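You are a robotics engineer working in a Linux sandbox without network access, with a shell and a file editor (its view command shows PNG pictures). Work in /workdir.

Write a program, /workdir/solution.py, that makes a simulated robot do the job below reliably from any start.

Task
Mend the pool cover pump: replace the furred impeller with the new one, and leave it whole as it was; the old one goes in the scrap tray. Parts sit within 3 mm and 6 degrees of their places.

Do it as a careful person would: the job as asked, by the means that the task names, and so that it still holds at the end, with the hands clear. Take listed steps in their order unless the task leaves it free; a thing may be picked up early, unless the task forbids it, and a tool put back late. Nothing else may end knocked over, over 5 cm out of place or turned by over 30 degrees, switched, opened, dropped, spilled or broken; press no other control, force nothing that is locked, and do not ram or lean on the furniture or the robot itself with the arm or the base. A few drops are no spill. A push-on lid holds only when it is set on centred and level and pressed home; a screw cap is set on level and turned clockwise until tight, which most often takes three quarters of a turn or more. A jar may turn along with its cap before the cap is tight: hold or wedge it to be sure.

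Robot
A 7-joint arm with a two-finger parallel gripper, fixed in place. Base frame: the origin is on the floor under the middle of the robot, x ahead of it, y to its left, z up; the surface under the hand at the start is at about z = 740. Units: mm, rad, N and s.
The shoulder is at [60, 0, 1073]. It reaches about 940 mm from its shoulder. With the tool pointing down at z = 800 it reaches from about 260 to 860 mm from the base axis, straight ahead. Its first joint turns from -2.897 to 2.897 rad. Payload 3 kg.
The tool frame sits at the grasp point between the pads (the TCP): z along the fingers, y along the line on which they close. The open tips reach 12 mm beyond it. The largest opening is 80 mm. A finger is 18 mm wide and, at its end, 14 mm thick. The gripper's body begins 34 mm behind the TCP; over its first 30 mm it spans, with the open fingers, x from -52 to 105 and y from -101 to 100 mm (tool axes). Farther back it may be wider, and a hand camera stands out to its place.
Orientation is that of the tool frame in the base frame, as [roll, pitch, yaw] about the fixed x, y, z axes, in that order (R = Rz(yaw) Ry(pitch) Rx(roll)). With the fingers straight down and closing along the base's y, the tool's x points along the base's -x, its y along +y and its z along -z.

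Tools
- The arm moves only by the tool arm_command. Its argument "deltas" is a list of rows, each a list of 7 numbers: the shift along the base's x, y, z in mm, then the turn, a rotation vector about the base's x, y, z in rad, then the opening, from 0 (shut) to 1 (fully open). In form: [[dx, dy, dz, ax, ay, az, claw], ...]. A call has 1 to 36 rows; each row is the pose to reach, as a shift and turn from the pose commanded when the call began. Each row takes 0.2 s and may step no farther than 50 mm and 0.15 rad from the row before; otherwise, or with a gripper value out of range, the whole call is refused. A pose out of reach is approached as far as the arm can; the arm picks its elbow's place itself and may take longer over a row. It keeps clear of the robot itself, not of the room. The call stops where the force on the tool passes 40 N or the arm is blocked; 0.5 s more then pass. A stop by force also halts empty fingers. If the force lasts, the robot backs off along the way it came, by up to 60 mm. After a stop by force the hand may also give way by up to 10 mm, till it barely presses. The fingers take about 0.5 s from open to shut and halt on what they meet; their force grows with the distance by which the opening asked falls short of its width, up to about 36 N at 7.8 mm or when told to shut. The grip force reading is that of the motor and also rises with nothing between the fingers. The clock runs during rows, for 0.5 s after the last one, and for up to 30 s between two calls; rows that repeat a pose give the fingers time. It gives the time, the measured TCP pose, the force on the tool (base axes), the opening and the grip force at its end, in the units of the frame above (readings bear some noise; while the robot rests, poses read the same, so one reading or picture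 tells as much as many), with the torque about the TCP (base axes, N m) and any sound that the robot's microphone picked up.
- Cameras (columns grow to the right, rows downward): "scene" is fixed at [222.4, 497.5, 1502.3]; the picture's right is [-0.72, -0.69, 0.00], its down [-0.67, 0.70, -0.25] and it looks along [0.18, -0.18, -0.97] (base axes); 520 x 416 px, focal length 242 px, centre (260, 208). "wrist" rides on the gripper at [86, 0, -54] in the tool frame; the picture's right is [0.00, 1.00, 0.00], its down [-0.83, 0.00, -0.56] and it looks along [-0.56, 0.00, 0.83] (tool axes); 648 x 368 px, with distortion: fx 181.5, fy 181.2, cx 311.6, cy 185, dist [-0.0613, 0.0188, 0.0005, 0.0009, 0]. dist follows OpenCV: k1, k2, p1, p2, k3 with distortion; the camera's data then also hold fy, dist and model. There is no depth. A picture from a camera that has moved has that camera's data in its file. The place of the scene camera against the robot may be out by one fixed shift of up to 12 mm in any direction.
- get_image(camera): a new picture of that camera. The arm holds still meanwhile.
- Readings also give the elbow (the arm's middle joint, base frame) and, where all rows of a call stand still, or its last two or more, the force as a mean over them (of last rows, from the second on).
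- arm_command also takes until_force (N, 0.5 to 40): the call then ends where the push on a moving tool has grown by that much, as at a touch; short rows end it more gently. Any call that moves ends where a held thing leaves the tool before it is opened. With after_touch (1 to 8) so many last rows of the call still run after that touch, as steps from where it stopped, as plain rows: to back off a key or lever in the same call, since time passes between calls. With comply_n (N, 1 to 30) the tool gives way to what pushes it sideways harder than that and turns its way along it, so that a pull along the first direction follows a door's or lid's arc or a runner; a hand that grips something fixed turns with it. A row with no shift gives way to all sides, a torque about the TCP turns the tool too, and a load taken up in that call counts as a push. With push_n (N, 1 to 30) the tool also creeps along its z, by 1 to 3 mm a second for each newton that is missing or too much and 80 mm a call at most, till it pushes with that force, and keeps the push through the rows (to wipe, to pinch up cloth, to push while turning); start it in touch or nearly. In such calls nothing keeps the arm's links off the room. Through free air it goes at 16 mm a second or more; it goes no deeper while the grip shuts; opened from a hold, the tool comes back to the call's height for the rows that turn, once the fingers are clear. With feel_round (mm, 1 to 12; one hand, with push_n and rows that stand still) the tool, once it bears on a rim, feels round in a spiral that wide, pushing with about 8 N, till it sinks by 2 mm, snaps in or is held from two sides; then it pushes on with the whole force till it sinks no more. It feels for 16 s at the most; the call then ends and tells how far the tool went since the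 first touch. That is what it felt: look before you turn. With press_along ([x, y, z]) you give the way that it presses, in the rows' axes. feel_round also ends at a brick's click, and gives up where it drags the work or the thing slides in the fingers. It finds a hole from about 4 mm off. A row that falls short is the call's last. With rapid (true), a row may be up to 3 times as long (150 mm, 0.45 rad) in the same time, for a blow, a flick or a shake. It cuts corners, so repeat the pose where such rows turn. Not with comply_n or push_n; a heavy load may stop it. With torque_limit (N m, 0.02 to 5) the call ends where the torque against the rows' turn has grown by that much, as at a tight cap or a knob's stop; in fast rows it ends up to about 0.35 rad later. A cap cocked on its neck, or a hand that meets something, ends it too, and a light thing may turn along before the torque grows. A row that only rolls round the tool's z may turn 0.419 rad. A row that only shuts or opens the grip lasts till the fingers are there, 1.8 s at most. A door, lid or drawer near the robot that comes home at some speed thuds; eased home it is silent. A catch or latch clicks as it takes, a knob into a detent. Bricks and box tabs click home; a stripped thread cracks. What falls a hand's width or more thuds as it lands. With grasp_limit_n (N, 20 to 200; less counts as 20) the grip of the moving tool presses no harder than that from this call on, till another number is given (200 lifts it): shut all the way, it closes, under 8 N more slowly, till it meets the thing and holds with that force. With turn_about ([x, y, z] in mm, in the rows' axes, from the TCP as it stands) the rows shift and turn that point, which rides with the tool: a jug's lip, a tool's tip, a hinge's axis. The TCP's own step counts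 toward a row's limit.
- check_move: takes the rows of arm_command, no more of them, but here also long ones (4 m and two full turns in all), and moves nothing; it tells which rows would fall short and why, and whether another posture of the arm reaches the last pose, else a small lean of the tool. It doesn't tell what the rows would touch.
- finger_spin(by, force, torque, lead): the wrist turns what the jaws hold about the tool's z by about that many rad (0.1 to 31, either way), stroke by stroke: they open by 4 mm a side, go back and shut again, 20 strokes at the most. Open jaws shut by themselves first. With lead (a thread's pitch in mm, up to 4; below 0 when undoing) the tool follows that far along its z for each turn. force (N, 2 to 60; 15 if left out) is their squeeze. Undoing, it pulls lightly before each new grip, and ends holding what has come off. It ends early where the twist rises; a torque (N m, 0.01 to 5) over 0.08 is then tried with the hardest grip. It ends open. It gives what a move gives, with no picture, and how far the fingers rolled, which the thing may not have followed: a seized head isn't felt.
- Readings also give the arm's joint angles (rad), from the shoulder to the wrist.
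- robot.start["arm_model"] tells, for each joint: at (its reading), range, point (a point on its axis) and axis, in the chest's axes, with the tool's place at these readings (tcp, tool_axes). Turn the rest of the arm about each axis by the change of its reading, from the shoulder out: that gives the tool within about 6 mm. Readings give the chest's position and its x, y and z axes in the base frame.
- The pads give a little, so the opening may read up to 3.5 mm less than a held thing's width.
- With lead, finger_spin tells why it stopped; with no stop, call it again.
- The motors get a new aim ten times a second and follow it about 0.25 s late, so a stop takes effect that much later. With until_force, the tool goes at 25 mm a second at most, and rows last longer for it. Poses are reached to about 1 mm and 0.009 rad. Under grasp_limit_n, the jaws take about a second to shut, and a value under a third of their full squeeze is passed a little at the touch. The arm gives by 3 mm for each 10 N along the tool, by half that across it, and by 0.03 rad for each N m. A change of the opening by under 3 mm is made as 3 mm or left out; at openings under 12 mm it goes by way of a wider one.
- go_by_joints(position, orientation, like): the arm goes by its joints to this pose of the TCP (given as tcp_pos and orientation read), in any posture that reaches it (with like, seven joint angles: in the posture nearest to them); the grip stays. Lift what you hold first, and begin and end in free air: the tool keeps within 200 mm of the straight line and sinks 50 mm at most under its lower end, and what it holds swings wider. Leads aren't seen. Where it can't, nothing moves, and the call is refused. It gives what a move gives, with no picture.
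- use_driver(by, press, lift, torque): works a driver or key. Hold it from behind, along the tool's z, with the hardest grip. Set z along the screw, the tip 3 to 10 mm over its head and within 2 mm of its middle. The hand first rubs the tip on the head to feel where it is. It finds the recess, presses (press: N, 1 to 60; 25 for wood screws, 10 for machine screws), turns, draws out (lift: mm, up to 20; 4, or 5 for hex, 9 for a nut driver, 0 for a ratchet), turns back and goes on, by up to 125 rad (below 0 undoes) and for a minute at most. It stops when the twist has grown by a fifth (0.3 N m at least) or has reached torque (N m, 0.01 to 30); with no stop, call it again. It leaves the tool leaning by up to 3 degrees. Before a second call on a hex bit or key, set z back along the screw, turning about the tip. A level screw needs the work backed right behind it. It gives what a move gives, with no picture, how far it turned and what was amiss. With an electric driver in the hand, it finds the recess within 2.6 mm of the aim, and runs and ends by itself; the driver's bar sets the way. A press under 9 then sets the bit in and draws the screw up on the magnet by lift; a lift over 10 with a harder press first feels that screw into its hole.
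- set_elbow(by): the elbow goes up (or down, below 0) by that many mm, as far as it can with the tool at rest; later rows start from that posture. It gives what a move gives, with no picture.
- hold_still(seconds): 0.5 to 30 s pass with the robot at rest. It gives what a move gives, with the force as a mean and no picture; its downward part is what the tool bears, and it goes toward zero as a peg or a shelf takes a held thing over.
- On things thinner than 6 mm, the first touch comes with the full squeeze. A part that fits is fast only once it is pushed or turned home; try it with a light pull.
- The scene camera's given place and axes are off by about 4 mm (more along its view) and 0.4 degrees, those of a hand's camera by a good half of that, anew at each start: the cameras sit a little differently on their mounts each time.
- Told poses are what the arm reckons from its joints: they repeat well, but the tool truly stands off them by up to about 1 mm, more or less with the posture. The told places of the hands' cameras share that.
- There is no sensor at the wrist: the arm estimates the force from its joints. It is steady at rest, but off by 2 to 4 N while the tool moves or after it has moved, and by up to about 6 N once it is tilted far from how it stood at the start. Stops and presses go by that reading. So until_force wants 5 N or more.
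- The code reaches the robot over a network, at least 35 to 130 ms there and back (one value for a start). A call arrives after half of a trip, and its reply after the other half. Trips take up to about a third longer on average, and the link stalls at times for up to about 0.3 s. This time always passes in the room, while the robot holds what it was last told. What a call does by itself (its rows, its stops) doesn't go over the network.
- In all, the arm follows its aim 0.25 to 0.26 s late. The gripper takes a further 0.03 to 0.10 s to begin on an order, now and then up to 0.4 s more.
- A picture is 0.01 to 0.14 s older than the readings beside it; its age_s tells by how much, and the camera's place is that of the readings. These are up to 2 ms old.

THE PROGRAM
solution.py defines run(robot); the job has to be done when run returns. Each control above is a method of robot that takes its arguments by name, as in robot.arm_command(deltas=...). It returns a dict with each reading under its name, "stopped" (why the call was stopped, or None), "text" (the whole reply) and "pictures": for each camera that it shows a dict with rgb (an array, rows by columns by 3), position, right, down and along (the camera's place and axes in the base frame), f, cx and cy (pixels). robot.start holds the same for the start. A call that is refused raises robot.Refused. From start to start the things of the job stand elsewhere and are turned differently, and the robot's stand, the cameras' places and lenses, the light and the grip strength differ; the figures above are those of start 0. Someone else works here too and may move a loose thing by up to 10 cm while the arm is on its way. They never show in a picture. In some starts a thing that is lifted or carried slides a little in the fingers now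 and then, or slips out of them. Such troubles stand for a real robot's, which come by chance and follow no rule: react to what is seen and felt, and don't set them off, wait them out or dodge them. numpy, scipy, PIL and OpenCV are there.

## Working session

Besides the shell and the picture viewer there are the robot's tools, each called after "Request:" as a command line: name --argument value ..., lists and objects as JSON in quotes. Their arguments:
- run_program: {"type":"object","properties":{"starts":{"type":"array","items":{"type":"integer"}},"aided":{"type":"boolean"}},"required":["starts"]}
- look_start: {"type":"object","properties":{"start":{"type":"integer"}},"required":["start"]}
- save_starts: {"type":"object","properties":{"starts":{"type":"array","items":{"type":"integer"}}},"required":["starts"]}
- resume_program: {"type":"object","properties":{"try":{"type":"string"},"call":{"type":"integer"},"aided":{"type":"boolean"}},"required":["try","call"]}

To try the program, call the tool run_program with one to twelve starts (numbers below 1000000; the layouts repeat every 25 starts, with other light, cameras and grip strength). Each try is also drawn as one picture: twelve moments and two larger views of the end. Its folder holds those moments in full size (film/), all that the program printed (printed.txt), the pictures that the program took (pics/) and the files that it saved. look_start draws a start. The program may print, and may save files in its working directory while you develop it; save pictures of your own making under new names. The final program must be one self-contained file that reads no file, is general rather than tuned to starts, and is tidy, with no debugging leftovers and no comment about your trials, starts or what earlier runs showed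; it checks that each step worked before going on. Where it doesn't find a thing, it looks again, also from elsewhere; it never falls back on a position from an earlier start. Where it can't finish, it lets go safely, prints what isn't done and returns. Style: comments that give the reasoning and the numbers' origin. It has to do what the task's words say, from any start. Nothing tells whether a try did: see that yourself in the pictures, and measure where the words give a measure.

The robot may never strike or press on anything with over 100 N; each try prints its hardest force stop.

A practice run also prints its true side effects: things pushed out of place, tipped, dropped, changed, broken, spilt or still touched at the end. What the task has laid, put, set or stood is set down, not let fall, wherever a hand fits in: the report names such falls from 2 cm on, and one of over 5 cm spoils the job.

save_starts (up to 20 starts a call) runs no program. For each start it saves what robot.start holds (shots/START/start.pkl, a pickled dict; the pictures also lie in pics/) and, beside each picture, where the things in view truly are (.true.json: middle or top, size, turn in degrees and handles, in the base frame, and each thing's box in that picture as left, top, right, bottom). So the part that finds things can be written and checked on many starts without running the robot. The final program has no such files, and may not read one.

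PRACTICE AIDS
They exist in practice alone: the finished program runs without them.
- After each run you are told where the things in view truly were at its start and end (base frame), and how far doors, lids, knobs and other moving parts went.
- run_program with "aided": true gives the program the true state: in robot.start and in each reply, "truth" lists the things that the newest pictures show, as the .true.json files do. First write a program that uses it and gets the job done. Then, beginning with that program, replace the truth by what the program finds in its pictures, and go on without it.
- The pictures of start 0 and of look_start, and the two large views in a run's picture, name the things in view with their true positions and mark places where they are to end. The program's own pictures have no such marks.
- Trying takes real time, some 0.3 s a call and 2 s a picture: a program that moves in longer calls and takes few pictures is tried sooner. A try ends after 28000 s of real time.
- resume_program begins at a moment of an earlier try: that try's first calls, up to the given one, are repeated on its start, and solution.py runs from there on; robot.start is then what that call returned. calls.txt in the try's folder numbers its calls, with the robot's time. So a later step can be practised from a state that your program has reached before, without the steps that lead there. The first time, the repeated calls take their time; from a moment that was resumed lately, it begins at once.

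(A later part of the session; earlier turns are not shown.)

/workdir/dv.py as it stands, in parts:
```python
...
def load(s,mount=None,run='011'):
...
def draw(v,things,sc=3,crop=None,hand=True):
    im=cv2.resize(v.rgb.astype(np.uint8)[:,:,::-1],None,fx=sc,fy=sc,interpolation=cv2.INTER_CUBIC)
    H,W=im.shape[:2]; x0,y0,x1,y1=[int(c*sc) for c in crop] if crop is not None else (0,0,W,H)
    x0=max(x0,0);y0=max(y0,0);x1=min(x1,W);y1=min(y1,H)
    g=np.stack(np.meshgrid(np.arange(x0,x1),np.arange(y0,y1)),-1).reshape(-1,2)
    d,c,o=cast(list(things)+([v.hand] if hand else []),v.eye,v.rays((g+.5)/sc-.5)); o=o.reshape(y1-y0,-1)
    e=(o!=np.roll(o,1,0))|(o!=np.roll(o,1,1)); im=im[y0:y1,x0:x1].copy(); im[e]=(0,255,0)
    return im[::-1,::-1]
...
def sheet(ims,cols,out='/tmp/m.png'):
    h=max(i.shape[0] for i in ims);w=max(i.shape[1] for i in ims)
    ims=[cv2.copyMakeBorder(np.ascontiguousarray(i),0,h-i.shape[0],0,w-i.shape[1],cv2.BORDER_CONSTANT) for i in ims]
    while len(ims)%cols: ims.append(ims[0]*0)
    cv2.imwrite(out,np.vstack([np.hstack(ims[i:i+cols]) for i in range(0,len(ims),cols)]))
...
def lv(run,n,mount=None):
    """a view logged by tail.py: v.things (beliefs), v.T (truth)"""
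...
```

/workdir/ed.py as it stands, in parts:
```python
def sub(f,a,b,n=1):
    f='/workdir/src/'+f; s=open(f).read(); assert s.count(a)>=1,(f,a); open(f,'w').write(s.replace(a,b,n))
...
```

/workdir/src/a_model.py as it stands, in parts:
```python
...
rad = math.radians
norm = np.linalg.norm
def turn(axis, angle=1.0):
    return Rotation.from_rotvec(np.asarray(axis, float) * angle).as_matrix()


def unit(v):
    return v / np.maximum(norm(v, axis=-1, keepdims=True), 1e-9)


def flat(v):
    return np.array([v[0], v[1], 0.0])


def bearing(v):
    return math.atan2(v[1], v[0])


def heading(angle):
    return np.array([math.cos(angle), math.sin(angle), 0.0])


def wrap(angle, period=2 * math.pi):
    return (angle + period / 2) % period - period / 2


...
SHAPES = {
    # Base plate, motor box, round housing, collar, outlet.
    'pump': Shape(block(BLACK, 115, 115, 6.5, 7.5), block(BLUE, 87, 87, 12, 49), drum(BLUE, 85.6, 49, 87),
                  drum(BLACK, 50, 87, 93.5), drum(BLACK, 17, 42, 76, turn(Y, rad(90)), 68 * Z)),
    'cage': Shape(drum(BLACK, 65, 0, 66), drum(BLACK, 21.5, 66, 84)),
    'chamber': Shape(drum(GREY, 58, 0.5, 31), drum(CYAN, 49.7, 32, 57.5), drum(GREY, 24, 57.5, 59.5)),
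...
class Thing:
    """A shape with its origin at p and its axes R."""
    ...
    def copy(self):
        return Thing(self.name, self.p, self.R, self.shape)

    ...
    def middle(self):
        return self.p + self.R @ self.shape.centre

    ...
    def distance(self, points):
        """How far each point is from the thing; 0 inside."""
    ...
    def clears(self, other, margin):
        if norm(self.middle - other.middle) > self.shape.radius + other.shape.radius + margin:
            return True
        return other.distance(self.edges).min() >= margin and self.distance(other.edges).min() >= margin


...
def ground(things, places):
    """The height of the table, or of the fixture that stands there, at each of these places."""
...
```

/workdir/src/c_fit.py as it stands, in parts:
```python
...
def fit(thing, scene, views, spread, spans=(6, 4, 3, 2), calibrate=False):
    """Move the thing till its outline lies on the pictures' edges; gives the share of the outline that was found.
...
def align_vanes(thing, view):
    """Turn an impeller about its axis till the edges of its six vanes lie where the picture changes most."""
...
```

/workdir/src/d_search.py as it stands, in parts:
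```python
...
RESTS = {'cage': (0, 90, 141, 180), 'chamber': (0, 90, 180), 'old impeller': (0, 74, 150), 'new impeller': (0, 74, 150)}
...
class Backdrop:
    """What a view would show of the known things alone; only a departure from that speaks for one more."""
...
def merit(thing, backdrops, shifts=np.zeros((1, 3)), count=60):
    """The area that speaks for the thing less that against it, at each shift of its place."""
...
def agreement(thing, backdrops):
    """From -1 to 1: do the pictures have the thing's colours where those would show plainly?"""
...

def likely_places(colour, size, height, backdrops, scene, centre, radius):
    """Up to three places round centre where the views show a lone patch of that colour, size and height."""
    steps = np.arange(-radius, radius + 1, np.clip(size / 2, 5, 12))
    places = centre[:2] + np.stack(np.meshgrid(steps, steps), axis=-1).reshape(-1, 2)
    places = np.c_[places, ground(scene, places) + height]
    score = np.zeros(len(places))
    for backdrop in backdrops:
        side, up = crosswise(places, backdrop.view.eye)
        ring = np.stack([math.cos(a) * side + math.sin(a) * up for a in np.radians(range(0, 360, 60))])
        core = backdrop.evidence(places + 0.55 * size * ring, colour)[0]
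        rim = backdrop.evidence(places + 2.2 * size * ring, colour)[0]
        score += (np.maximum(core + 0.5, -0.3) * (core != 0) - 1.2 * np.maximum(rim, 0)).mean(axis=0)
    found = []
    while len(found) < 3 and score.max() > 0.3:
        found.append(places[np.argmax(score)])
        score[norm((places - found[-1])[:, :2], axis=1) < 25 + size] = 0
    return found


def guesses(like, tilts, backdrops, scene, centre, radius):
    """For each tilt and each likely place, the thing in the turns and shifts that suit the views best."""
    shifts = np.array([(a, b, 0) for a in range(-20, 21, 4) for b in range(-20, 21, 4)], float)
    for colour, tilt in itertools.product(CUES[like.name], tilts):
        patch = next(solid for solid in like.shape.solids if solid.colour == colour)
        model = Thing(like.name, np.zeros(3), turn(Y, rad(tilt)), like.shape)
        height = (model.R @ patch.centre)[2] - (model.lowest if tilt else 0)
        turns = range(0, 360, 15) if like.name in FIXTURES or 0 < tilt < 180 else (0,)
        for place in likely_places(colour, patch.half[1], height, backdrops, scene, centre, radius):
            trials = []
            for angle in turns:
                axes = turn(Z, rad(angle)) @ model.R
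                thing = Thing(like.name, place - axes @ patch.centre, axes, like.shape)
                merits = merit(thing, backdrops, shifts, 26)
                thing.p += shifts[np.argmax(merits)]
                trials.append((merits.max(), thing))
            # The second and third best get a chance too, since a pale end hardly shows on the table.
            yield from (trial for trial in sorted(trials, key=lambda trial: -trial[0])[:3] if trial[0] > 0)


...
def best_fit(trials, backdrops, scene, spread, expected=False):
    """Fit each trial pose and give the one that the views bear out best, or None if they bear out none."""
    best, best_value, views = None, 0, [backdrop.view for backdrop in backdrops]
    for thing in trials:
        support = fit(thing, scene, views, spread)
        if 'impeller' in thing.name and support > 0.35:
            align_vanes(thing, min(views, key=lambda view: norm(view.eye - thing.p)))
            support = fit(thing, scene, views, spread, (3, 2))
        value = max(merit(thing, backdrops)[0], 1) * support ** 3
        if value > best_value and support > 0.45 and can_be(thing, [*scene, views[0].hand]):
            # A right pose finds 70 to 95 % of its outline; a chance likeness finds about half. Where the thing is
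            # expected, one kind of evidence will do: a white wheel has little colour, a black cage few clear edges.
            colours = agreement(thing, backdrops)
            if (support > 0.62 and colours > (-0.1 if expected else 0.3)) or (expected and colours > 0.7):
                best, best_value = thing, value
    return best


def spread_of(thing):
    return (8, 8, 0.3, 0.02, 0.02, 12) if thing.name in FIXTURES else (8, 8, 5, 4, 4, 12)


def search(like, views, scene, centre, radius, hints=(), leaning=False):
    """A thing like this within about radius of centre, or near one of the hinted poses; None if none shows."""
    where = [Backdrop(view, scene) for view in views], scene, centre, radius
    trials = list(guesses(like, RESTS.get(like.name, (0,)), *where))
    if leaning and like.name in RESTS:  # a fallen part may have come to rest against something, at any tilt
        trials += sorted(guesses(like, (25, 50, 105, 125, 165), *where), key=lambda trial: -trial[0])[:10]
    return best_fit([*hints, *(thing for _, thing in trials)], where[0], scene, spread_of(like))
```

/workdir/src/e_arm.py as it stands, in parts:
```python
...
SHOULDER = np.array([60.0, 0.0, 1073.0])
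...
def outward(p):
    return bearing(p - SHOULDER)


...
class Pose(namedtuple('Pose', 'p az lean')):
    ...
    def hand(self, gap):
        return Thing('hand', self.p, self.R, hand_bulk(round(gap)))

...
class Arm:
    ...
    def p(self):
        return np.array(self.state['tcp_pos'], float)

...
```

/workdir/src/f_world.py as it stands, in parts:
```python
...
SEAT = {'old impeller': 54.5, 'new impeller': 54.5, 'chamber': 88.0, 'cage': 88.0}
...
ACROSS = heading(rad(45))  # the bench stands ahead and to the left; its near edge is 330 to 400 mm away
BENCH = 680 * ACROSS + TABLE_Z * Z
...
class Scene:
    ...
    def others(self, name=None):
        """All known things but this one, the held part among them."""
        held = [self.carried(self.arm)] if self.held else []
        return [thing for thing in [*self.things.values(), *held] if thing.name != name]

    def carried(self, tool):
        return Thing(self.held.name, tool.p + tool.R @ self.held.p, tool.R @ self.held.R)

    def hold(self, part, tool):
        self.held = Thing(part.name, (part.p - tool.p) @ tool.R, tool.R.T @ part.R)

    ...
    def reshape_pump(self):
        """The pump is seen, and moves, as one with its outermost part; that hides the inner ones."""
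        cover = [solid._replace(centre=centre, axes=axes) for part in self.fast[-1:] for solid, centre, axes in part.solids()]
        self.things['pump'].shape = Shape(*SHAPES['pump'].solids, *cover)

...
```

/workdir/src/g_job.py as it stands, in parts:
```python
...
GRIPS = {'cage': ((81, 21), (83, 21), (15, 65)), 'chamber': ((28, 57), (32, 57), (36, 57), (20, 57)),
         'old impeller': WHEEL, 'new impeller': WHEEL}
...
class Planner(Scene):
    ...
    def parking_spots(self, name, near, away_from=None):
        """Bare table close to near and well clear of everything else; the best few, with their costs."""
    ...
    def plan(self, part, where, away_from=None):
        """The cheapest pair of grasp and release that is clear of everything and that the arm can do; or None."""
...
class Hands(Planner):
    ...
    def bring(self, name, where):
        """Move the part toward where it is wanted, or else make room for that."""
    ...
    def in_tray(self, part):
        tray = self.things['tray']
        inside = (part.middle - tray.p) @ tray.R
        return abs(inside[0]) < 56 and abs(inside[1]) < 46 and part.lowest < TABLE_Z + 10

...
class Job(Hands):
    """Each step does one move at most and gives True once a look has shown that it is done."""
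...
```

View /workdir/runs/020_start22/film.png

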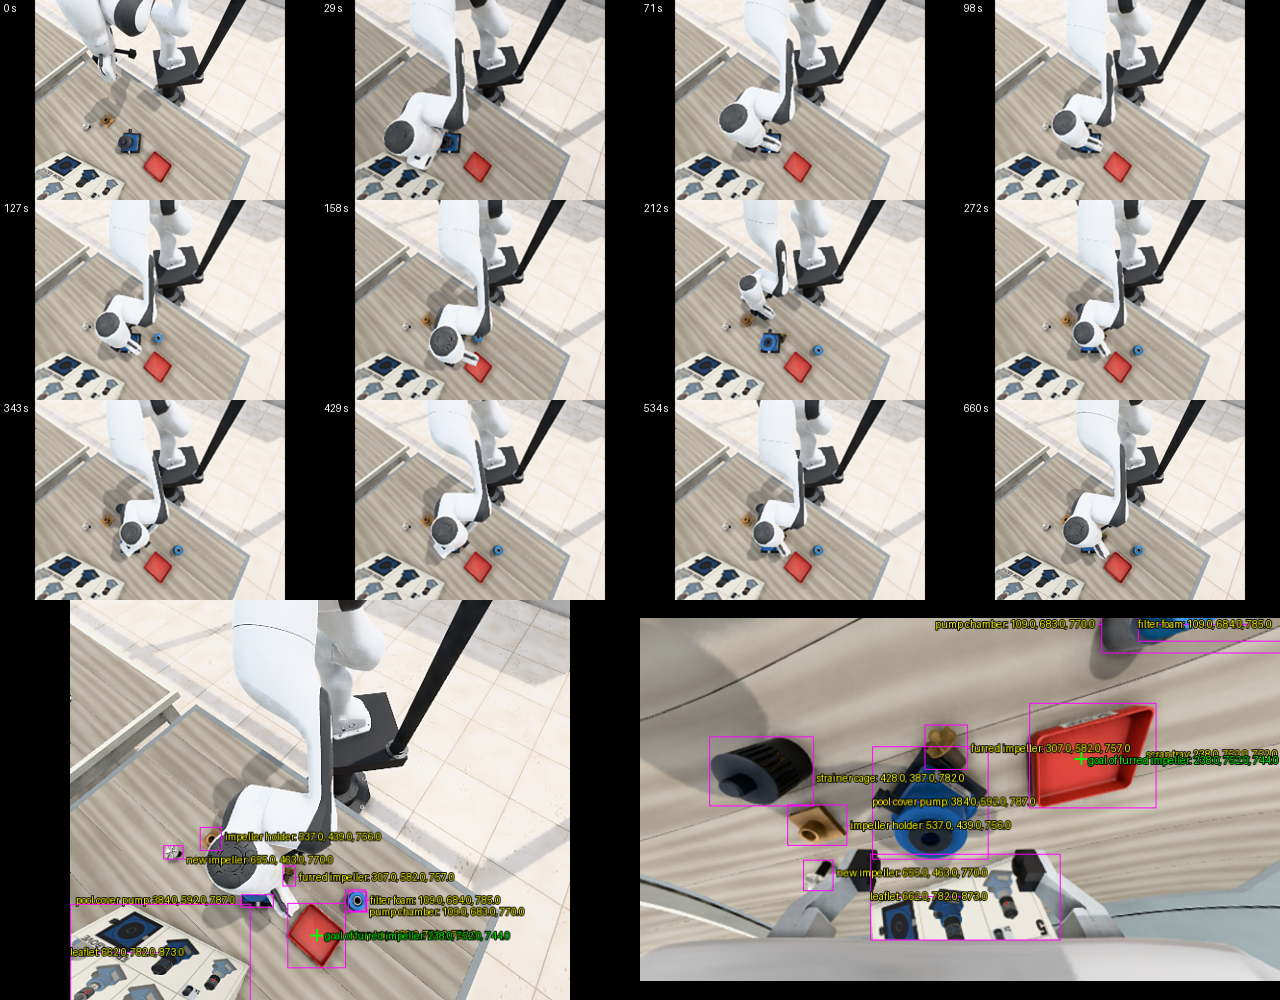

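```bash
cd /workdir; cat dv.py; cat ed.py; ls runs/020_start16 | head -70 | tr '\n' ' '
```

```text
# development helpers: load the saved pictures with their truth
import pickle,glob,re,sys,os,numpy as np
for f in sorted(glob.glob('/workdir/src/*.py')): exec(compile(open(f).read(),f,'exec'))
NAMES={'pool cover pump':'pump','strainer cage':'cage','pump chamber':'chamber','furred impeller':'old impeller','new impeller':'new impeller','scrap':'tray','impeller holder':'holder'}
_mount={}
def told_mount(s):
    if s not in _mount:
        st=pickle.load(open(f'/workdir/shots/{s}/start.pkl','rb')); w=st['pictures']['wrist']
        R=Rotation.from_euler('xyz',st['orientation']).as_matrix()
        _mount[s]=(R.T@(np.array(w['position'])-st['tcp_pos']),R.T@np.stack([w[k] for k in('right','down','along')],1))
    return _mount[s]
def true_things(T):
    out={}
    for n,t in T.items():
        if n not in NAMES: continue
        k=NAMES[n]; R=turn(Z,rad(t['yaw']))
        if k=='tray': p=np.array(t['top'])-4*Z
        else:
            th=Thing(k,[0,0,0]); p=np.array(t['centre'])-{'pump':47.5,'cage':42.5,'chamber':30,'holder':16}.get(k,30.5)*Z
            if k=='pump': p=p-9*R@X
            if t['tilt']<3 and k in('pump','holder'): p[2]=740
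        out[k]=Thing(k,p,R); out[k].true_tilt=t.get('tilt',0); out[k].centre=np.array(t.get('centre',t.get('top')))
    return out
GAPS={}
def gap_of(n,tag,seq):
    return 80
def load(s,mount=None,run='011'):
    mount=np.zeros(6) if mount is None else mount
    c,A=told_mount(s); res=[]; held=None
    files=sorted(glob.glob(f'/workdir/runs/{run}_start{s}/d*.pkl'))
    ds=[pickle.load(open(f,'rb')) for f in files]
    for i,(f,d) in enumerate(zip(files,ds)):
        tag=f.split('_')[-1][:-4]; w=d['pictures']['wrist']
        Rt=np.stack([w[k] for k in('right','down','along')],1)@A.T; pt=np.array(w['position'])-Rt@c
        T=true_things(d['all']); seen={NAMES[t['name']] for t in d['truth'] if t['name'] in NAMES}
        parts=[k for k in('cage','chamber','old impeller','new impeller') if k in seen]
        near=min(parts,key=lambda k:np.linalg.norm(T[k].centre-pt-[0,0,{'cage':-15,'chamber':-1}.get(k,-27)])) if parts else None
        gap=80
        if tag in('grip','held'): gap={'cage':63,'chamber':56.5}.get(near,40.2)
        if tag=='hover' and near and 'imp' in near: gap=60
        if tag=='fitted' and near and 'imp' in near: gap=56
        if 'last' in d: gap=d['last']['finger_gap']
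        v=View(w,Thing('hand',pt,Rt,hand_in_sight(round(gap))),mount); v.tag=tag; v.n=i+1; v.T=T; v.seen=seen; v.near=near; v.s=s
        res.append(v)
    return res
def draw(v,things,sc=3,crop=None,hand=True):
    im=cv2.resize(v.rgb.astype(np.uint8)[:,:,::-1],None,fx=sc,fy=sc,interpolation=cv2.INTER_CUBIC)
    H,W=im.shape[:2]; x0,y0,x1,y1=[int(c*sc) for c in crop] if crop is not None else (0,0,W,H)
    x0=max(x0,0);y0=max(y0,0);x1=min(x1,W);y1=min(y1,H)
    g=np.stack(np.meshgrid(np.arange(x0,x1),np.arange(y0,y1)),-1).reshape(-1,2)
    d,c,o=cast(list(things)+([v.hand] if hand else []),v.eye,v.rays((g+.5)/sc-.5)); o=o.reshape(y1-y0,-1)
    e=(o!=np.roll(o,1,0))|(o!=np.roll(o,1,1)); im=im[y0:y1,x0:x1].copy(); im[e]=(0,255,0)
    return im[::-1,::-1]
def around(v,p,w=110,h=130):
    u=v.project(np.array(p,float)); return (u[0]-w/2,u[1]-h/2,u[0]+w/2,u[1]+h/2)
def sheet(ims,cols,out='/tmp/m.png'):
    h=max(i.shape[0] for i in ims);w=max(i.shape[1] for i in ims)
    ims=[cv2.copyMakeBorder(np.ascontiguousarray(i),0,h-i.shape[0],0,w-i.shape[1],cv2.BORDER_CONSTANT) for i in ims]
    while len(ims)%cols: ims.append(ims[0]*0)
    cv2.imwrite(out,np.vstack([np.hstack(ims[i:i+cols]) for i in range(0,len(ims),cols)]))
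STARTS=[1,2,3,4,5,6,7,8,12,13,18,20]
def lv(run,n,mount=None):
    """a view logged by tail.py: v.things (beliefs), v.T (truth)"""
    d=pickle.load(open(glob.glob(f'/workdir/runs/{run}*/v{n:03d}.pkl')[0] if '/' not in run else f'{run}/v{n:03d}.pkl','rb'))
    p,R,gap=d['hand']
    v=View(d['pic'],Thing('hand',p,R,hand_in_sight(round(gap))),d['mount'].copy() if mount is None else mount)
    v.things={n_:Thing(n_,p,R) for n_,p,R in d['things']}; v.fast=[Thing(*f) for f in d['fast']]; v.held=d['held']; v.gap=gap
    if 'pump' in v.things and v.fast:
        v.things['pump'].shape=Shape(*SHAPES['pump'].solids,*[s._replace(centre=c,axes=a) for s,c,a in v.fast[-1].solids()])
    inv={b:a for a,b in NAMES.items()}
    v.truth=d['truth']; v.T=true_things({inv[k]:t for k,t in d['truth'].items()})
    return v
def sub(f,a,b,n=1):
    f='/workdir/src/'+f; s=open(f).read(); assert s.count(a)>=1,(f,a); open(f,'w').write(s.replace(a,b,n))
def between(f,a,b,new):
    f='/workdir/src/'+f; s=open(f).read(); i=s.index(a); j=s.index(b,i) if b else len(s); open(f,'w').write(s[:i]+new+s[j:])
calls.txt film film.png log.txt pics printed.txt solution.py v001.pkl v002.pkl v003.pkl v004.pkl v005.pkl v006.pkl v007.pkl v008.pkl v009.pkl v010.pkl v011.pkl v012.pkl v013.pkl v014.pkl v015.pkl v016.pkl v017.pkl v018.pkl v019.pkl v020.pkl v021.pkl v022.pkl v023.pkl v024.pkl v025.pkl v026.pkl v027.pkl v028.pkl v029.pkl v030.pkl v031.pkl v032.pkl v033.pkl v034.pkl v035.pkl v036.pkl v037.pkl v038.pkl v039.pkl v040.pkl v041.pkl v042.pkl v043.pkl v044.pkl v045.pkl v046.pkl v047.pkl v048.pkl v049.pkl v050.pkl 
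```

```bash
cd /workdir; ls runs | tr '\n' ' '; echo; for d in runs/01[2-8]_*; do [ -f $d/log.txt ] && grep -qE "left the tool|thud" $d/log.txt && { echo "== $d"; grep -E -B2 -A4 "left the tool|thud" $d/log.txt | cut -c1-200 | head -14; }; done
```

```text
002_start1 004_start0 005_start0 006_start0 007_start0 008_start0 009_start0 010_start0 011_start1 011_start12 011_start13 011_start18 011_start2 011_start20 011_start3 011_start4 011_start5 011_start6 011_start7 011_start8 012_start20 012_start7 012_start8 013_start0 014_start2 015_start2 016_start0 016_start1 016_start3 016_start4 016_start5 016_start6 017_start10 017_start11 017_start12 017_start13 017_start14 017_start15 017_start7 017_start8 017_start9 018_start14 019_start16 019_start17 019_start19 019_start21 019_start22 019_start23 020_start16 020_start17 020_start19 020_start21 020_start22 020_start23 
== runs/016_start6
 198.0  v30 keep cage p[280.6 465.6 740. ] tilt0 yaw3 ERR[-1.4  0.6  0.5] true tilt 0 yaw 3.0
 199.6  picked cage [13.7  0.  80.4] gap 20.7
 203.5    #144 stopped in row 4: the held thing left the tool; the commanded pose is now the measured one ['heard: thud'] z 969.4 F [-1.7, 0.0, -0.1] gap 0.0
 204.7 !! #144 travel Mishap("the arm didn't get there (stopped in row 4: the held thing left the tool; the commanded pose is now the measured one)")
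 211.9 FIND cage
 218.1  v33 keep cage p[381.8 520.7 809.7] tilt142 yaw90 ERR[-0.4 -0.2 -2.8] true tilt 141 yaw -120.0
 218.1 HANDLE #153 cage pump
 218.1  plan cage [382.1 529.9 797.8] az30 l-45 w 65 80.0 -> table 1.5707963267948966 [485.6 201.1 772.5] az93 l7
== runs/017_start14
 143.0  v22 keep new impeller p[389.9 398.7 740. ] tilt0 yaw19 ERR[-1.1  1.7  0.5] true tilt 0 yaw -161.0
 145.4  picked new impeller [ 7.9 -0.2 43.9] gap 41.0
 147.4    #97 stopped in row 4: the held thing left the tool; the commanded pose is now the measured one [] z 868.7 F [0.0, 0.3, -1.2] gap 0.0
 148.8 !! #97 travel Mishap("the arm didn't get there (stopped in row 4: the held thing left the tool; the commanded pose is now the measured one)")
 156.0 FIND new impeller
 163.1  v25 keep new impeller p[392.9 441.5 748.6] tilt73 yaw112 ERR[-1.   1.1  0.4] true tilt 74 yaw 140.0
 163.1 HANDLE #106 new impeller pump
 163.1  plan new impeller [384.2 483.7 761.5] az45 l25 w 41 63 -> table None [380.8 422.1 761.7] az88 l25
--
 186.2    #126 stopped in row 3: the force on the tool changed by as much as was asked; the commanded pose now lies on the ro [] z 772.2 F [-1.3, -1.9, -0.8] gap 35.1
 187.3 !! #127 check_hold Mishap("I can't see the new impeller in the hand")
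 199.7    #133 stopped in row 1: the held thing left the tool; the commanded pose is now the measured one [] z 809.9 F [-0.2, -0.5, -2.6] gap 0.0
 200.4    #134 stopped in row 10: the force on the tool changed by as much as was asked; the commanded pose now lies on the r [] z 777.8 F [-0.1, -0.7, -2.1] gap 0.0
 204.3    #136 stopped in row 5: the force on the tool changed by as much as was asked; the commanded pose now lies on the ro [] z 754.8 F [-0.4, -0.4, -1.2] gap 0.0
== runs/017_start9
  86.5    #47  ['heard: pop'] z 860.2 F [2.3, -0.5, 0.8] gap 57.5
  88.3  picked chamber [ 5.6  0.4 31.4] gap 57.5
  91.5    #50 stopped in row 5: the held thing left the tool; the commanded pose is now the measured one [] z 902.3 F [0.3, -0.4, 0.8] gap 0.0
  92.9 !! #50 travel Mishap("the arm didn't get there (stopped in row 5: the held thing left the tool; the commanded pose is now the measured one)")
  92.9    #51  ['heard: thud'] z 902.4 F [0.4, -0.6, 0.7] gap 0.0
 100.3 FIND chamber
 141.3 !! #78 find Stuck("I can't find the chamber")
 148.1 END cpu 33 pics 25
```

```bash
cd /workdir; export OMP_NUM_THREADS=1 OPENBLAS_NUM_THREADS=1; cat > /tmp/a.py <<'E'
exec(open('/workdir/dv.py').read())
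ims=[]
for n in (33,34,35,36,37,38):
    v=lv('020_start16',n); t=v.truth.get('new impeller'); print(n,v.hand.p.round(),t and (t['centre'],t['tilt']))
    ims.append(draw(v,list(v.things.values()),1))
sheet(ims,2)
E
python /tmp/a.py; grep -n "v3[3-9]\|v4" runs/020_start16/log.txt | head
```

```text
33 [512. 342. 890.] ([520.0, 346.0, 771.0], 0)
34 [536. 344. 870.] ([520.0, 346.0, 771.0], 0)
35 [524. 360. 869.] ([520.0, 346.0, 771.0], 0)
36 [507. 315. 961.] ([520.0, 346.0, 771.0], 0)
37 [485. 343. 961.] ([520.0, 346.0, 771.0], 0)
38 [ 441.  177. 1045.] ([520.0, 346.0, 771.0], 0)
```

View /tmp/m.png

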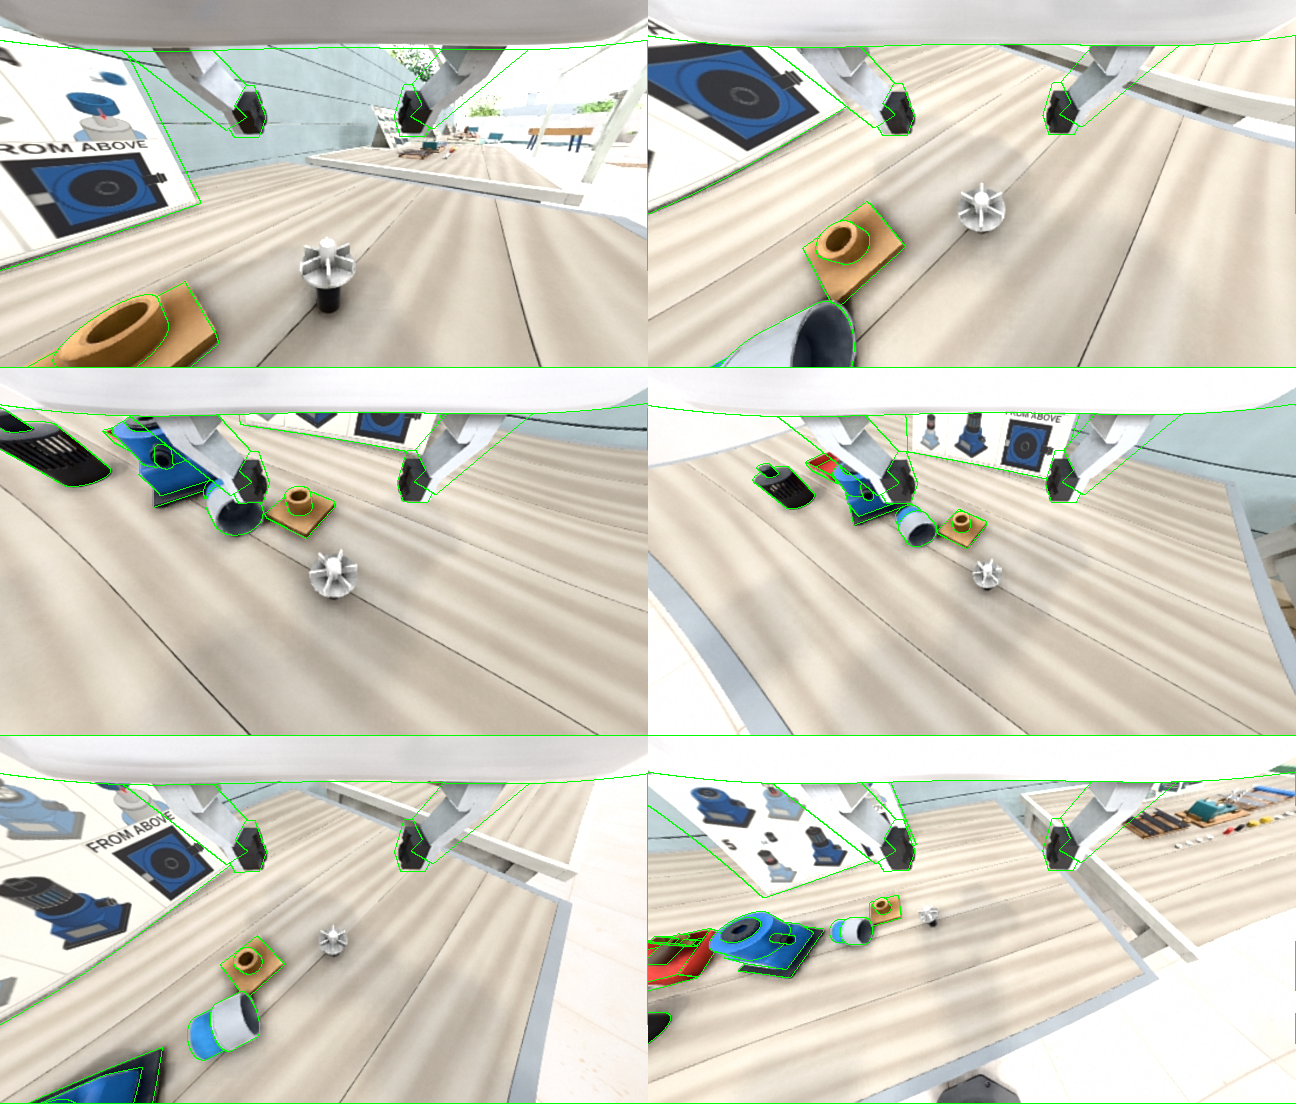

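```bash
cd /workdir; export OMP_NUM_THREADS=1 OPENBLAS_NUM_THREADS=1; cat > /tmp/a.py <<'E'
exec(open('/workdir/dv.py').read())
np.set_printoptions(suppress=True,precision=2)
def sc(vs,t,name):
    scene=[x for k,x in vs[0].things.items() if k!=name]
    b=[Backdrop(v,scene) for v in vs]
    s=fit(t,scene,vs,spread_of(t))
    if 'imp' in name: align_vanes(t,vs[0]); s=fit(t,scene,vs,spread_of(t),(3,2))
    print(t.p,'%.0f'%np.degrees(t.tilt),'support %.2f'%s,'agree %.2f'%agreement(t,b),'merit %.0f'%merit(t,b)[0])
for ns in ((33,),(34,35),(34,),(35,),(36,37),(38,39,40),(41,42)):
    vs=[lv('020_start16',n) for n in ns]; print(ns,end=' '); sc(vs,Thing('new impeller',[520,346,740]),'new impeller')
# leaflet
for run in ('020_start23','016_start5','019_start23'):
    vs=[lv(run,n) for n in range(1,8)]; m=lv(run,8).mount
    for v in vs: v.mount=m
    scene=[lv(run,8).things['pump']]
    where=[Backdrop(v,scene) for v in vs],scene,BENCH + 250 * heading(outward(BENCH)), 400
    like=Thing('print',BENCH)
    for val,t in guesses(like,(0,),*where):
        p0=t.p.copy(); s=fit(t,scene,vs,spread_of(t)); print(run,'%.0f'%val,p0,t.p,'%.0f'%np.degrees(t.yaw),'support %.2f'%s,'agree %.2f'%agreement(t,where[0]))
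    if run=='020_start23': sheet([draw(v,scene,1) for v in vs[:4]],2)
E
python /tmp/a.py
```

```text
(33,) [520.35 345.09 741.05] 1 support 0.91 agree 0.96 merit 1321
(34, 35) [518.92 345.62 740.94] 2 support 0.95 agree 0.02 merit 2633
(34,) [519.1  345.61 741.23] 2 support 0.94 agree -0.01 merit 1297
(35,) [518.61 344.3  741.33] 1 support 0.93 agree 0.02 merit 1332
(36, 37) [519.01 344.03 739.99] 0 support 0.86 agree 0.09 merit 2454
(38, 39, 40) [519.77 344.4  740.16] 3 support 0.85 agree 0.82 merit 3129
(41, 42) [520.44 344.43 740.74] 1 support 0.92 agree -0.03 merit 2646
020_start23 7366 [618.89 749.73 740.  ] [618.44 752.02 740.17] 118 support 0.19 agree 0.30
020_start23 7050 [571.57 783.9  740.  ] [570.23 782.27 740.  ] -15 support 0.18 agree 0.35
020_start23 7030 [624.45 753.99 740.  ] [624.34 753.13 740.07] 134 support 0.22 agree 0.41
020_start23 7080 [563.57 763.9  740.  ] [563.36 762.6  740.02] -14 support 0.17 agree 0.31
020_start23 6405 [586.89 776.18 740.  ] [581.82 774.25 739.98] -118 support 0.25 agree 0.35
020_start23 5941 [620.45 737.99 740.  ] [619.78 737.95 739.99] 137 support 0.20 agree 0.37
020_start23 1298 [502.89 617.73 826.59] [504.79 620.16 826.68] 121 support 0.16 agree 0.04
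020_start23 966 [523.39 651.9  826.59] [523.09 652.01 826.67] -165 support 0.13 agree 0.03
020_start23 777 [496.42 615.05 826.59] [495.69 613.5  826.47] 105 support 0.16 agree -0.01
016_start5 7652 [535.57 863.9  740.  ] [534.37 861.18 740.07] -12 support 0.27 agree 0.35
016_start5 6789 [534.66 860.96 740.  ] [532.04 857.17 740.13] 1 support 0.30 agree 0.22
016_start5 5455 [542.25 874.37 740.  ] [544.43 874.2  740.12] -26 support 0.21 agree 0.40
016_start5 3316 [563.39 835.9  740.  ] [563.76 842.78 740.04] -163 support 0.16 agree 0.16
016_start5 3192 [514.25 842.37 740.  ] [515.61 843.14 739.99] -34 support 0.17 agree 0.29
016_start5 3123 [519.57 835.9  740.  ] [524.74 843.02 740.05] -11 support 0.21 agree 0.25
016_start5 4661 [578.54 910.86 740.  ] [578.12 916.91 740.02] -73 support 0.20 agree 0.34
016_start5 4029 [572.07 916.18 740.  ] [576.1  928.5  740.07] -59 support 0.46 agree 0.23
016_start5 3562 [559.57 891.9  740.  ] [552.56 887.87 739.91] -19 support 0.22 agree 0.26
019_start23 7408 [618.89 749.73 740.  ] [618.62 752.01 740.22] 119 support 0.19 agree 0.30
019_start23 6934 [571.57 783.9  740.  ] [570.86 782.52 740.02] -15 support 0.16 agree 0.36
019_start23 6889 [624.45 753.99 740.  ] [623.7  752.08 740.16] 133 support 0.22 agree 0.43
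019_start23 7042 [563.57 763.9  740.  ] [563.58 762.28 740.05] -14 support 0.17 agree 0.31
019_start23 6447 [590.89 780.18 740.  ] [590.92 777.4  739.95] -126 support 0.20 agree 0.33
019_start23 6149 [616.45 737.99 740.  ] [615.29 739.44 739.97] 133 support 0.21 agree 0.39
019_start23 1138 [502.89 617.73 826.59] [503.63 619.16 826.98] 120 support 0.15 agree 0.03
019_start23 1045 [523.39 647.9  826.59] [522.87 645.26 826.63] -167 support 0.16 agree 0.02
019_start23 599 [508.45 621.99 826.59] [509.79 622.63 826.37] 136 support 0.14 agree 0.01
```

View /tmp/m.png

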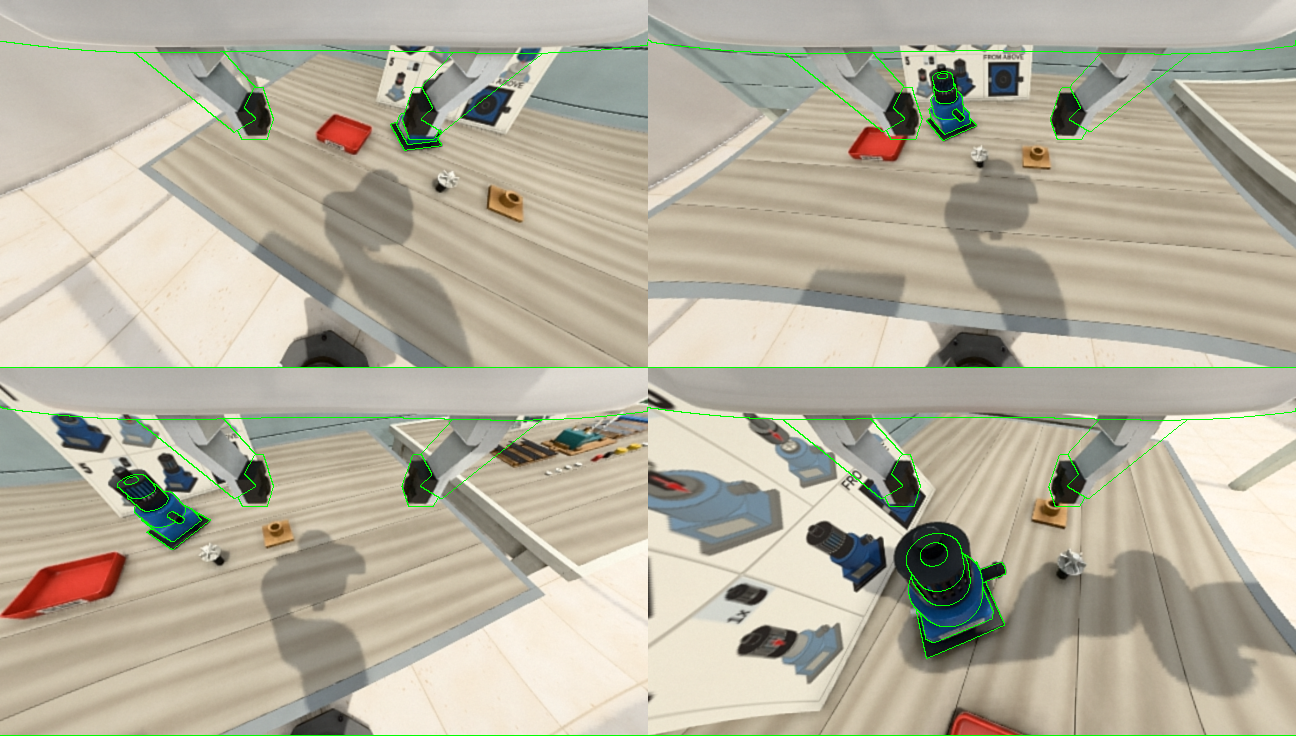

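```bash
cd /workdir; export OMP_NUM_THREADS=1 OPENBLAS_NUM_THREADS=1; cp -r src /tmp/src_v3; python - <<'E'
from ed import *
sub('d_search.py','''def likely_places(colour, size, height, backdrops, scene, centre, radius):
    """Up to three places round centre''','''def likely_places(colour, size, height, count, backdrops, scene, centre, radius):
    """Up to count places round centre''')
sub('d_search.py','while len(found) < 3 and','while len(found) < count and')
sub('d_search.py','''        for place in likely_places(colour, patch.half[1], height, backdrops, scene, centre, radius):''',
'''        count = 8 if like.name == 'print' else 3  # the leaflet has several dark prints
        for place in likely_places(colour, patch.half[1], height, count, backdrops, scene, centre, radius):''')
sub('d_search.py','''            if (support > 0.62 and colours > (-0.1 if expected else 0.3)) or (expected and colours > 0.7):''',
'''            if (support > 0.62 and colours > (-0.1 if expected or support > 0.82 else 0.3)
                    or expected and colours > 0.7):''')
E
cat > /tmp/a.py <<'E'
exec(open('/workdir/dv.py').read())
import time
np.set_printoptions(suppress=True,precision=1)
out={}
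for d in sorted(glob.glob('/workdir/runs/01[5679]_*')):
    run=os.path.basename(d); s=int(run.split('start')[1])
    vs=[lv(d,n) for n in range(1,8)]; m=lv(d,8).mount
    for v in vs: v.mount=m
    scene=[lv(d,8).things['pump']]; t0=time.time()
    t=search(Thing('print',BENCH),vs,scene,BENCH + 250 * heading(outward(BENCH)), 400)
    print(run,t and (t.p,round(np.degrees(t.yaw)),round(fit(t.copy(),scene,vs,spread_of(t)),2)),'%.1fs'%(time.time()-t0))
    th={k:(x.p,x.R) for k,x in lv(d,8).things.items()}
    if t: th['leaflet']=(t.p,t.R)
    out[s]=th
pickle.dump(out,open('/workdir/layouts.pkl','wb'))
E
python /tmp/a.py
```

```text
015_start2 (array([675.5, 669.4, 741.3]), 38, np.float64(0.85)) 5.3s
016_start0 (array([620.8, 722. , 741.8]), 52, np.float64(0.92)) 5.3s
016_start1 (array([770.7, 573.1, 740.8]), 29, np.float64(0.98)) 5.4s
016_start3 (array([570.6, 786.1, 741.5]), 43, np.float64(0.8)) 5.6s
016_start4 (array([749.6, 642.8, 740.8]), 42, np.float64(0.84)) 5.3s
016_start5 (array([596.8, 707.1, 740. ]), 28, np.float64(0.98)) 4.9s
016_start6 (array([773.1, 642.5, 740.1]), 40, np.float64(0.95)) 5.1s
017_start10 (array([893.6, 687. , 740.8]), 52, np.float64(0.97)) 5.0s
017_start11 (array([830.3, 653.8, 740.7]), 53, np.float64(0.96)) 5.1s
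017_start12 (array([840. , 429.9, 742.2]), 38, np.float64(0.81)) 6.2s
017_start13 (array([813.5, 521.7, 741.4]), 36, np.float64(0.85)) 5.9s
017_start14 (array([597.4, 616. , 741.3]), 38, np.float64(0.81)) 5.6s
017_start15 (array([724.1, 661.7, 741.1]), 51, np.float64(0.95)) 5.2s
017_start7 (array([715.9, 636.6, 741.5]), 42, np.float64(0.8)) 5.9s
017_start8 (array([727.3, 640.4, 740.1]), 42, np.float64(0.96)) 4.8s
017_start9 (array([644.6, 690.5, 740.8]), 26, np.float64(0.95)) 5.1s
019_start16 (array([675.8, 629.5, 740.2]), 57, np.float64(0.97)) 5.1s
019_start17 (array([713.5, 634.2, 741.3]), 31, np.float64(0.9)) 6.2s
019_start19 (array([572.8, 674.5, 741.4]), 44, np.float64(0.78)) 6.1s
019_start21 (array([785.5, 516. , 740.8]), 51, np.float64(0.95)) 5.0s
019_start22 (array([720.2, 644. , 740.5]), 61, np.float64(0.96)) 4.6s
019_start23 (array([694.4, 659. , 740.6]), 53, np.float64(0.95)) 6.0s
```

```bash
cd /workdir; export OMP_NUM_THREADS=1 OPENBLAS_NUM_THREADS=1; cat > cov.py <<'E'
# offline: how often can a fallen part be brought home? (kinematics only)
exec(open('/workdir/dv.py').read())
import time,collections
np.set_printoptions(suppress=True,precision=0)
LAY=pickle.load(open('/workdir/layouts.pkl','rb'))
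class FV:
    def rather(s,a,b,p): return np.ones(p.shape[:-1])
    def project(s,p): return p[...,:2]
    def inside(s,p): return np.ones(p.shape[:-1],bool)
class FR:
    start=dict(finger_gap=80,tcp_pos=[434,196,1043],orientation=[-3.141,0,3.142]); Refused=ValueError
def settle(t,J):
    rest=min(np.radians(RESTS[t.name]),key=lambda a:abs(a-t.tilt)); R=turn(unit(np.cross(Z,t.R[:,2])),rest-t.tilt)@t.R
    r=Thing(t.name,t.middle-R@t.shape.centre,R); r.p[2]-=r.lowest-740; return r
def case(seed):
    g=np.random.default_rng(seed); s=g.choice(sorted(LAY)); J=Job(FR()); J.overview=[FV()]; J.arm.can_pass=lambda p:True
    J.things={k:Thing(k,*v) for k,v in LAY[s].items()}
    name,where=[('cage','pump'),('chamber','pump'),('old impeller','tray'),('new impeller','pump'),('new impeller','pump')][g.integers(5)]
    J.home_yaw=dict.fromkeys(GRIPS,0.); pump=J.things['pump']; home=J.things['new impeller'].p.copy()
    J.fast=[Thing(n,SEAT[n]*Z) for n in {'cage':['chamber']}.get(name,[])]; J.reshape_pump()
    for n in ('cage','chamber'): J.things[n]=Thing(n,J.parking_spots(n,pump.p+120*Z)[0][1])
    if name!='old impeller': del J.things['new impeller']
    if name=='cage': del J.things['chamber']
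    aim={'cage':J.things['cage'].p,'chamber':J.things.get('chamber',pump).p,'old impeller':J.things['tray'].p,'new impeller':home}[name]
    J.things.pop(name,None)
    while True:
        tilts=RESTS[name]; tilt=g.choice(tilts,p={4:[.15,.6,.15,.1],3:[.12,.76,.12]}[len(tilts)])
        R=turn(Z,g.uniform(0,6.3))@turn(Y,rad(tilt))@turn(Z,g.uniform(0,6.3))
        src=pump.p+(aim-pump.p)*g.uniform(.2,1); way=heading(g.uniform(0,6.3))
        t=Thing(name,src-flat(R@SHAPES[name].centre),R); t.p[2]-=t.lowest-740
        if not all(t.clears(o,1) for o in J.things.values()): continue
        for _ in range(int(g.uniform(0,100 if 'imp' in name else 220)/2)):
            u=Thing(name,t.p+2*way,R)
            if not all(u.clears(o,1) for o in J.things.values()): break
            t=u
        if t.middle@ACROSS>430 and not (name!='old impeller' and J.in_tray(t)) and ground(list(J.things.values()),t.middle[None])[0]<741: break
    J.things[name]=t
    return s,J,name,where
def solve(J,name,where):
    steps=[]
    def handle(n,w,away_from=None):
        p=J.plan(J.things[n],w,away_from)
        if not p: return False
        J.hold(J.things[n],p.grasp); r=J.carried(p.release); J.held=None
        J.things[n]=settle(r,J); steps.append(('' if n==name else 'other>')+p.target.where+str(p.target.tilt and round(np.degrees(p.target.tilt))))
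        J.done=n==name and p.target.where==where
        return True
    def shove(n):
        r=J.plan_shove(J.things[n])
        if not r: return False
        J.things[n].p+=flat(r[1].p-r[0].p)*(1-10/norm(r[1].p-r[0].p)); steps.append('shove'); return True
    J.handle=handle; J.shove=shove; J.done=False
    try:
        for _ in range(9):
            J.bring(name,where)
            if J.done: return True,steps
    except (Mishap,Stuck): pass
    return False,steps
if __name__=='__main__':
    seeds=range(int(sys.argv[1]),int(sys.argv[2])) if len(sys.argv)==3 else map(int,sys.argv[1].split(','))
    C=collections.Counter(); N=collections.Counter()
    for seed in seeds:
        s,J,name,where=case(seed); t=J.things[name].copy(); t0=time.time()
        near=sorted((round(o.distance(t.edges).min()),o.name) for o in J.others(name))[:2]
        ok,steps=solve(J,name,where); C[name]+=ok; N[name]+=1
        if not ok or len(steps)>3 or 'shove' in steps: print(seed,'lay',s,name,'tilt %.0f'%np.degrees(t.tilt),'far %.0f'%norm(flat(t.middle-SHOULDER)),'axis %.0f'%np.degrees(wrap(bearing(t.R[:,2])-outward(t.p))),near,'OK' if ok else 'FAIL',steps,'%.0fs'%(time.time()-t0),flush=True)
    print({k:(C[k],N[k]) for k in N})
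E
(timeout 560 python cov.py 0 60 > /tmp/c1.txt & timeout 560 python cov.py 60 120 > /tmp/c2.txt; wait); cat /tmp/c1.txt /tmp/c2.txt
```

```text
1 lay 10 old impeller tilt 74 far 806 axis 1 [(3, 'pump'), (29, 'tray')] FAIL ['other>table0.0'] 1s
4 lay 15 new impeller tilt 74 far 696 axis -76 [(18, 'pump'), (48, 'cage')] FAIL ['other>table0.0'] 1s
7 lay 22 new impeller tilt 150 far 698 axis -131 [(35, 'holder'), (51, 'pump')] FAIL ['other>table0.0'] 1s
10 lay 17 new impeller tilt 74 far 832 axis -105 [(47, 'leaflet'), (55, 'pump')] FAIL [] 0s
13 lay 21 new impeller tilt 74 far 812 axis -49 [(21, 'leaflet'), (75, 'pump')] FAIL [] 0s
19 lay 12 old impeller tilt 150 far 648 axis 61 [(20, 'pump'), (22, 'new impeller')] FAIL ['other>table0.0'] 0s
26 lay 19 old impeller tilt 74 far 708 axis 21 [(2, 'tray'), (33, 'pump')] FAIL ['other>table0.0'] 1s
28 lay 14 new impeller tilt 74 far 587 axis -79 [(43, 'pump'), (61, 'cage')] FAIL ['other>table0.0'] 1s
33 lay 21 old impeller tilt 74 far 727 axis -60 [(5, 'tray'), (27, 'pump')] FAIL ['other>table0.0'] 1s
34 lay 1 cage tilt 141 far 614 axis 31 [(2, 'pump'), (78, 'tray')] FAIL [] 0s
40 lay 12 new impeller tilt 74 far 690 axis -53 [(13, 'pump'), (95, 'holder')] FAIL [] 0s
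42 lay 1 new impeller tilt 150 far 792 axis -170 [(53, 'holder'), (68, 'pump')] OK ['tableNone', 'table89', 'table0.0', 'pump0'] 1s
44 lay 14 cage tilt 90 far 635 axis 61 [(9, 'pump'), (35, 'tray')] FAIL [] 0s
50 lay 17 new impeller tilt 74 far 759 axis 154 [(2, 'pump'), (74, 'holder')] FAIL ['other>table0.0'] 1s
59 lay 17 old impeller tilt 74 far 764 axis -15 [(1, 'pump'), (58, 'tray')] FAIL ['other>table0.0', 'other>table0.0'] 1s
{'new impeller': (21, 28), 'old impeller': (5, 10), 'chamber': (13, 13), 'cage': (7, 9)}
63 lay 10 old impeller tilt 74 far 826 axis 6 [(2, 'tray'), (29, 'pump')] FAIL ['other>table0.0'] 1s
70 lay 14 chamber tilt 90 far 709 axis -6 [(1, 'tray'), (4, 'pump')] OK ['other>table0.0', 'tableNone', 'tableNone', 'table15', 'pump0'] 2s
73 lay 19 old impeller tilt 150 far 706 axis -1 [(6, 'pump'), (42, 'tray')] FAIL ['other>table0.0'] 1s
77 lay 1 new impeller tilt 74 far 727 axis 44 [(2, 'pump'), (75, 'holder')] FAIL ['other>table0.0'] 1s
90 lay 14 chamber tilt 0 far 918 axis -83 [(117, 'tray'), (184, 'leaflet')] FAIL [] 0s
93 lay 23 new impeller tilt 74 far 742 axis 118 [(18, 'pump'), (93, 'holder')] FAIL [] 0s
95 lay 9 old impeller tilt 150 far 776 axis 9 [(6, 'tray'), (40, 'pump')] FAIL ['other>table0.0'] 0s
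96 lay 19 new impeller tilt 74 far 742 axis 150 [(12, 'pump'), (64, 'leaflet')] FAIL ['other>table0.0'] 1s
99 lay 23 old impeller tilt 74 far 768 axis 48 [(1, 'tray'), (17, 'pump')] FAIL ['other>table0.0'] 1s
100 lay 16 new impeller tilt 74 far 477 axis 48 [(93, 'pump'), (138, 'holder')] OK ['tableNone', 'tableNone', 'table0.0', 'pump0'] 2s
105 lay 6 new impeller tilt 150 far 779 axis -15 [(107, 'tray'), (119, 'pump')] OK ['tableNone', 'tableNone', 'table89', 'table0.0', 'pump0'] 1s
112 lay 4 cage tilt 141 far 692 axis 39 [(1, 'pump'), (54, 'holder')] OK ['tableNone', 'table90', 'table0.0', 'pump0'] 1s
115 lay 13 new impeller tilt 74 far 695 axis 116 [(40, 'pump'), (45, 'holder')] FAIL ['other>table0.0'] 1s
118 lay 8 new impeller tilt 150 far 812 axis 62 [(60, 'holder'), (85, 'leaflet')] OK ['tableNone', 'table89', 'table0.0', 'pump0'] 1s
{'chamber': (10, 11), 'new impeller': (26, 30), 'old impeller': (8, 12), 'cage': (7, 7)}
```

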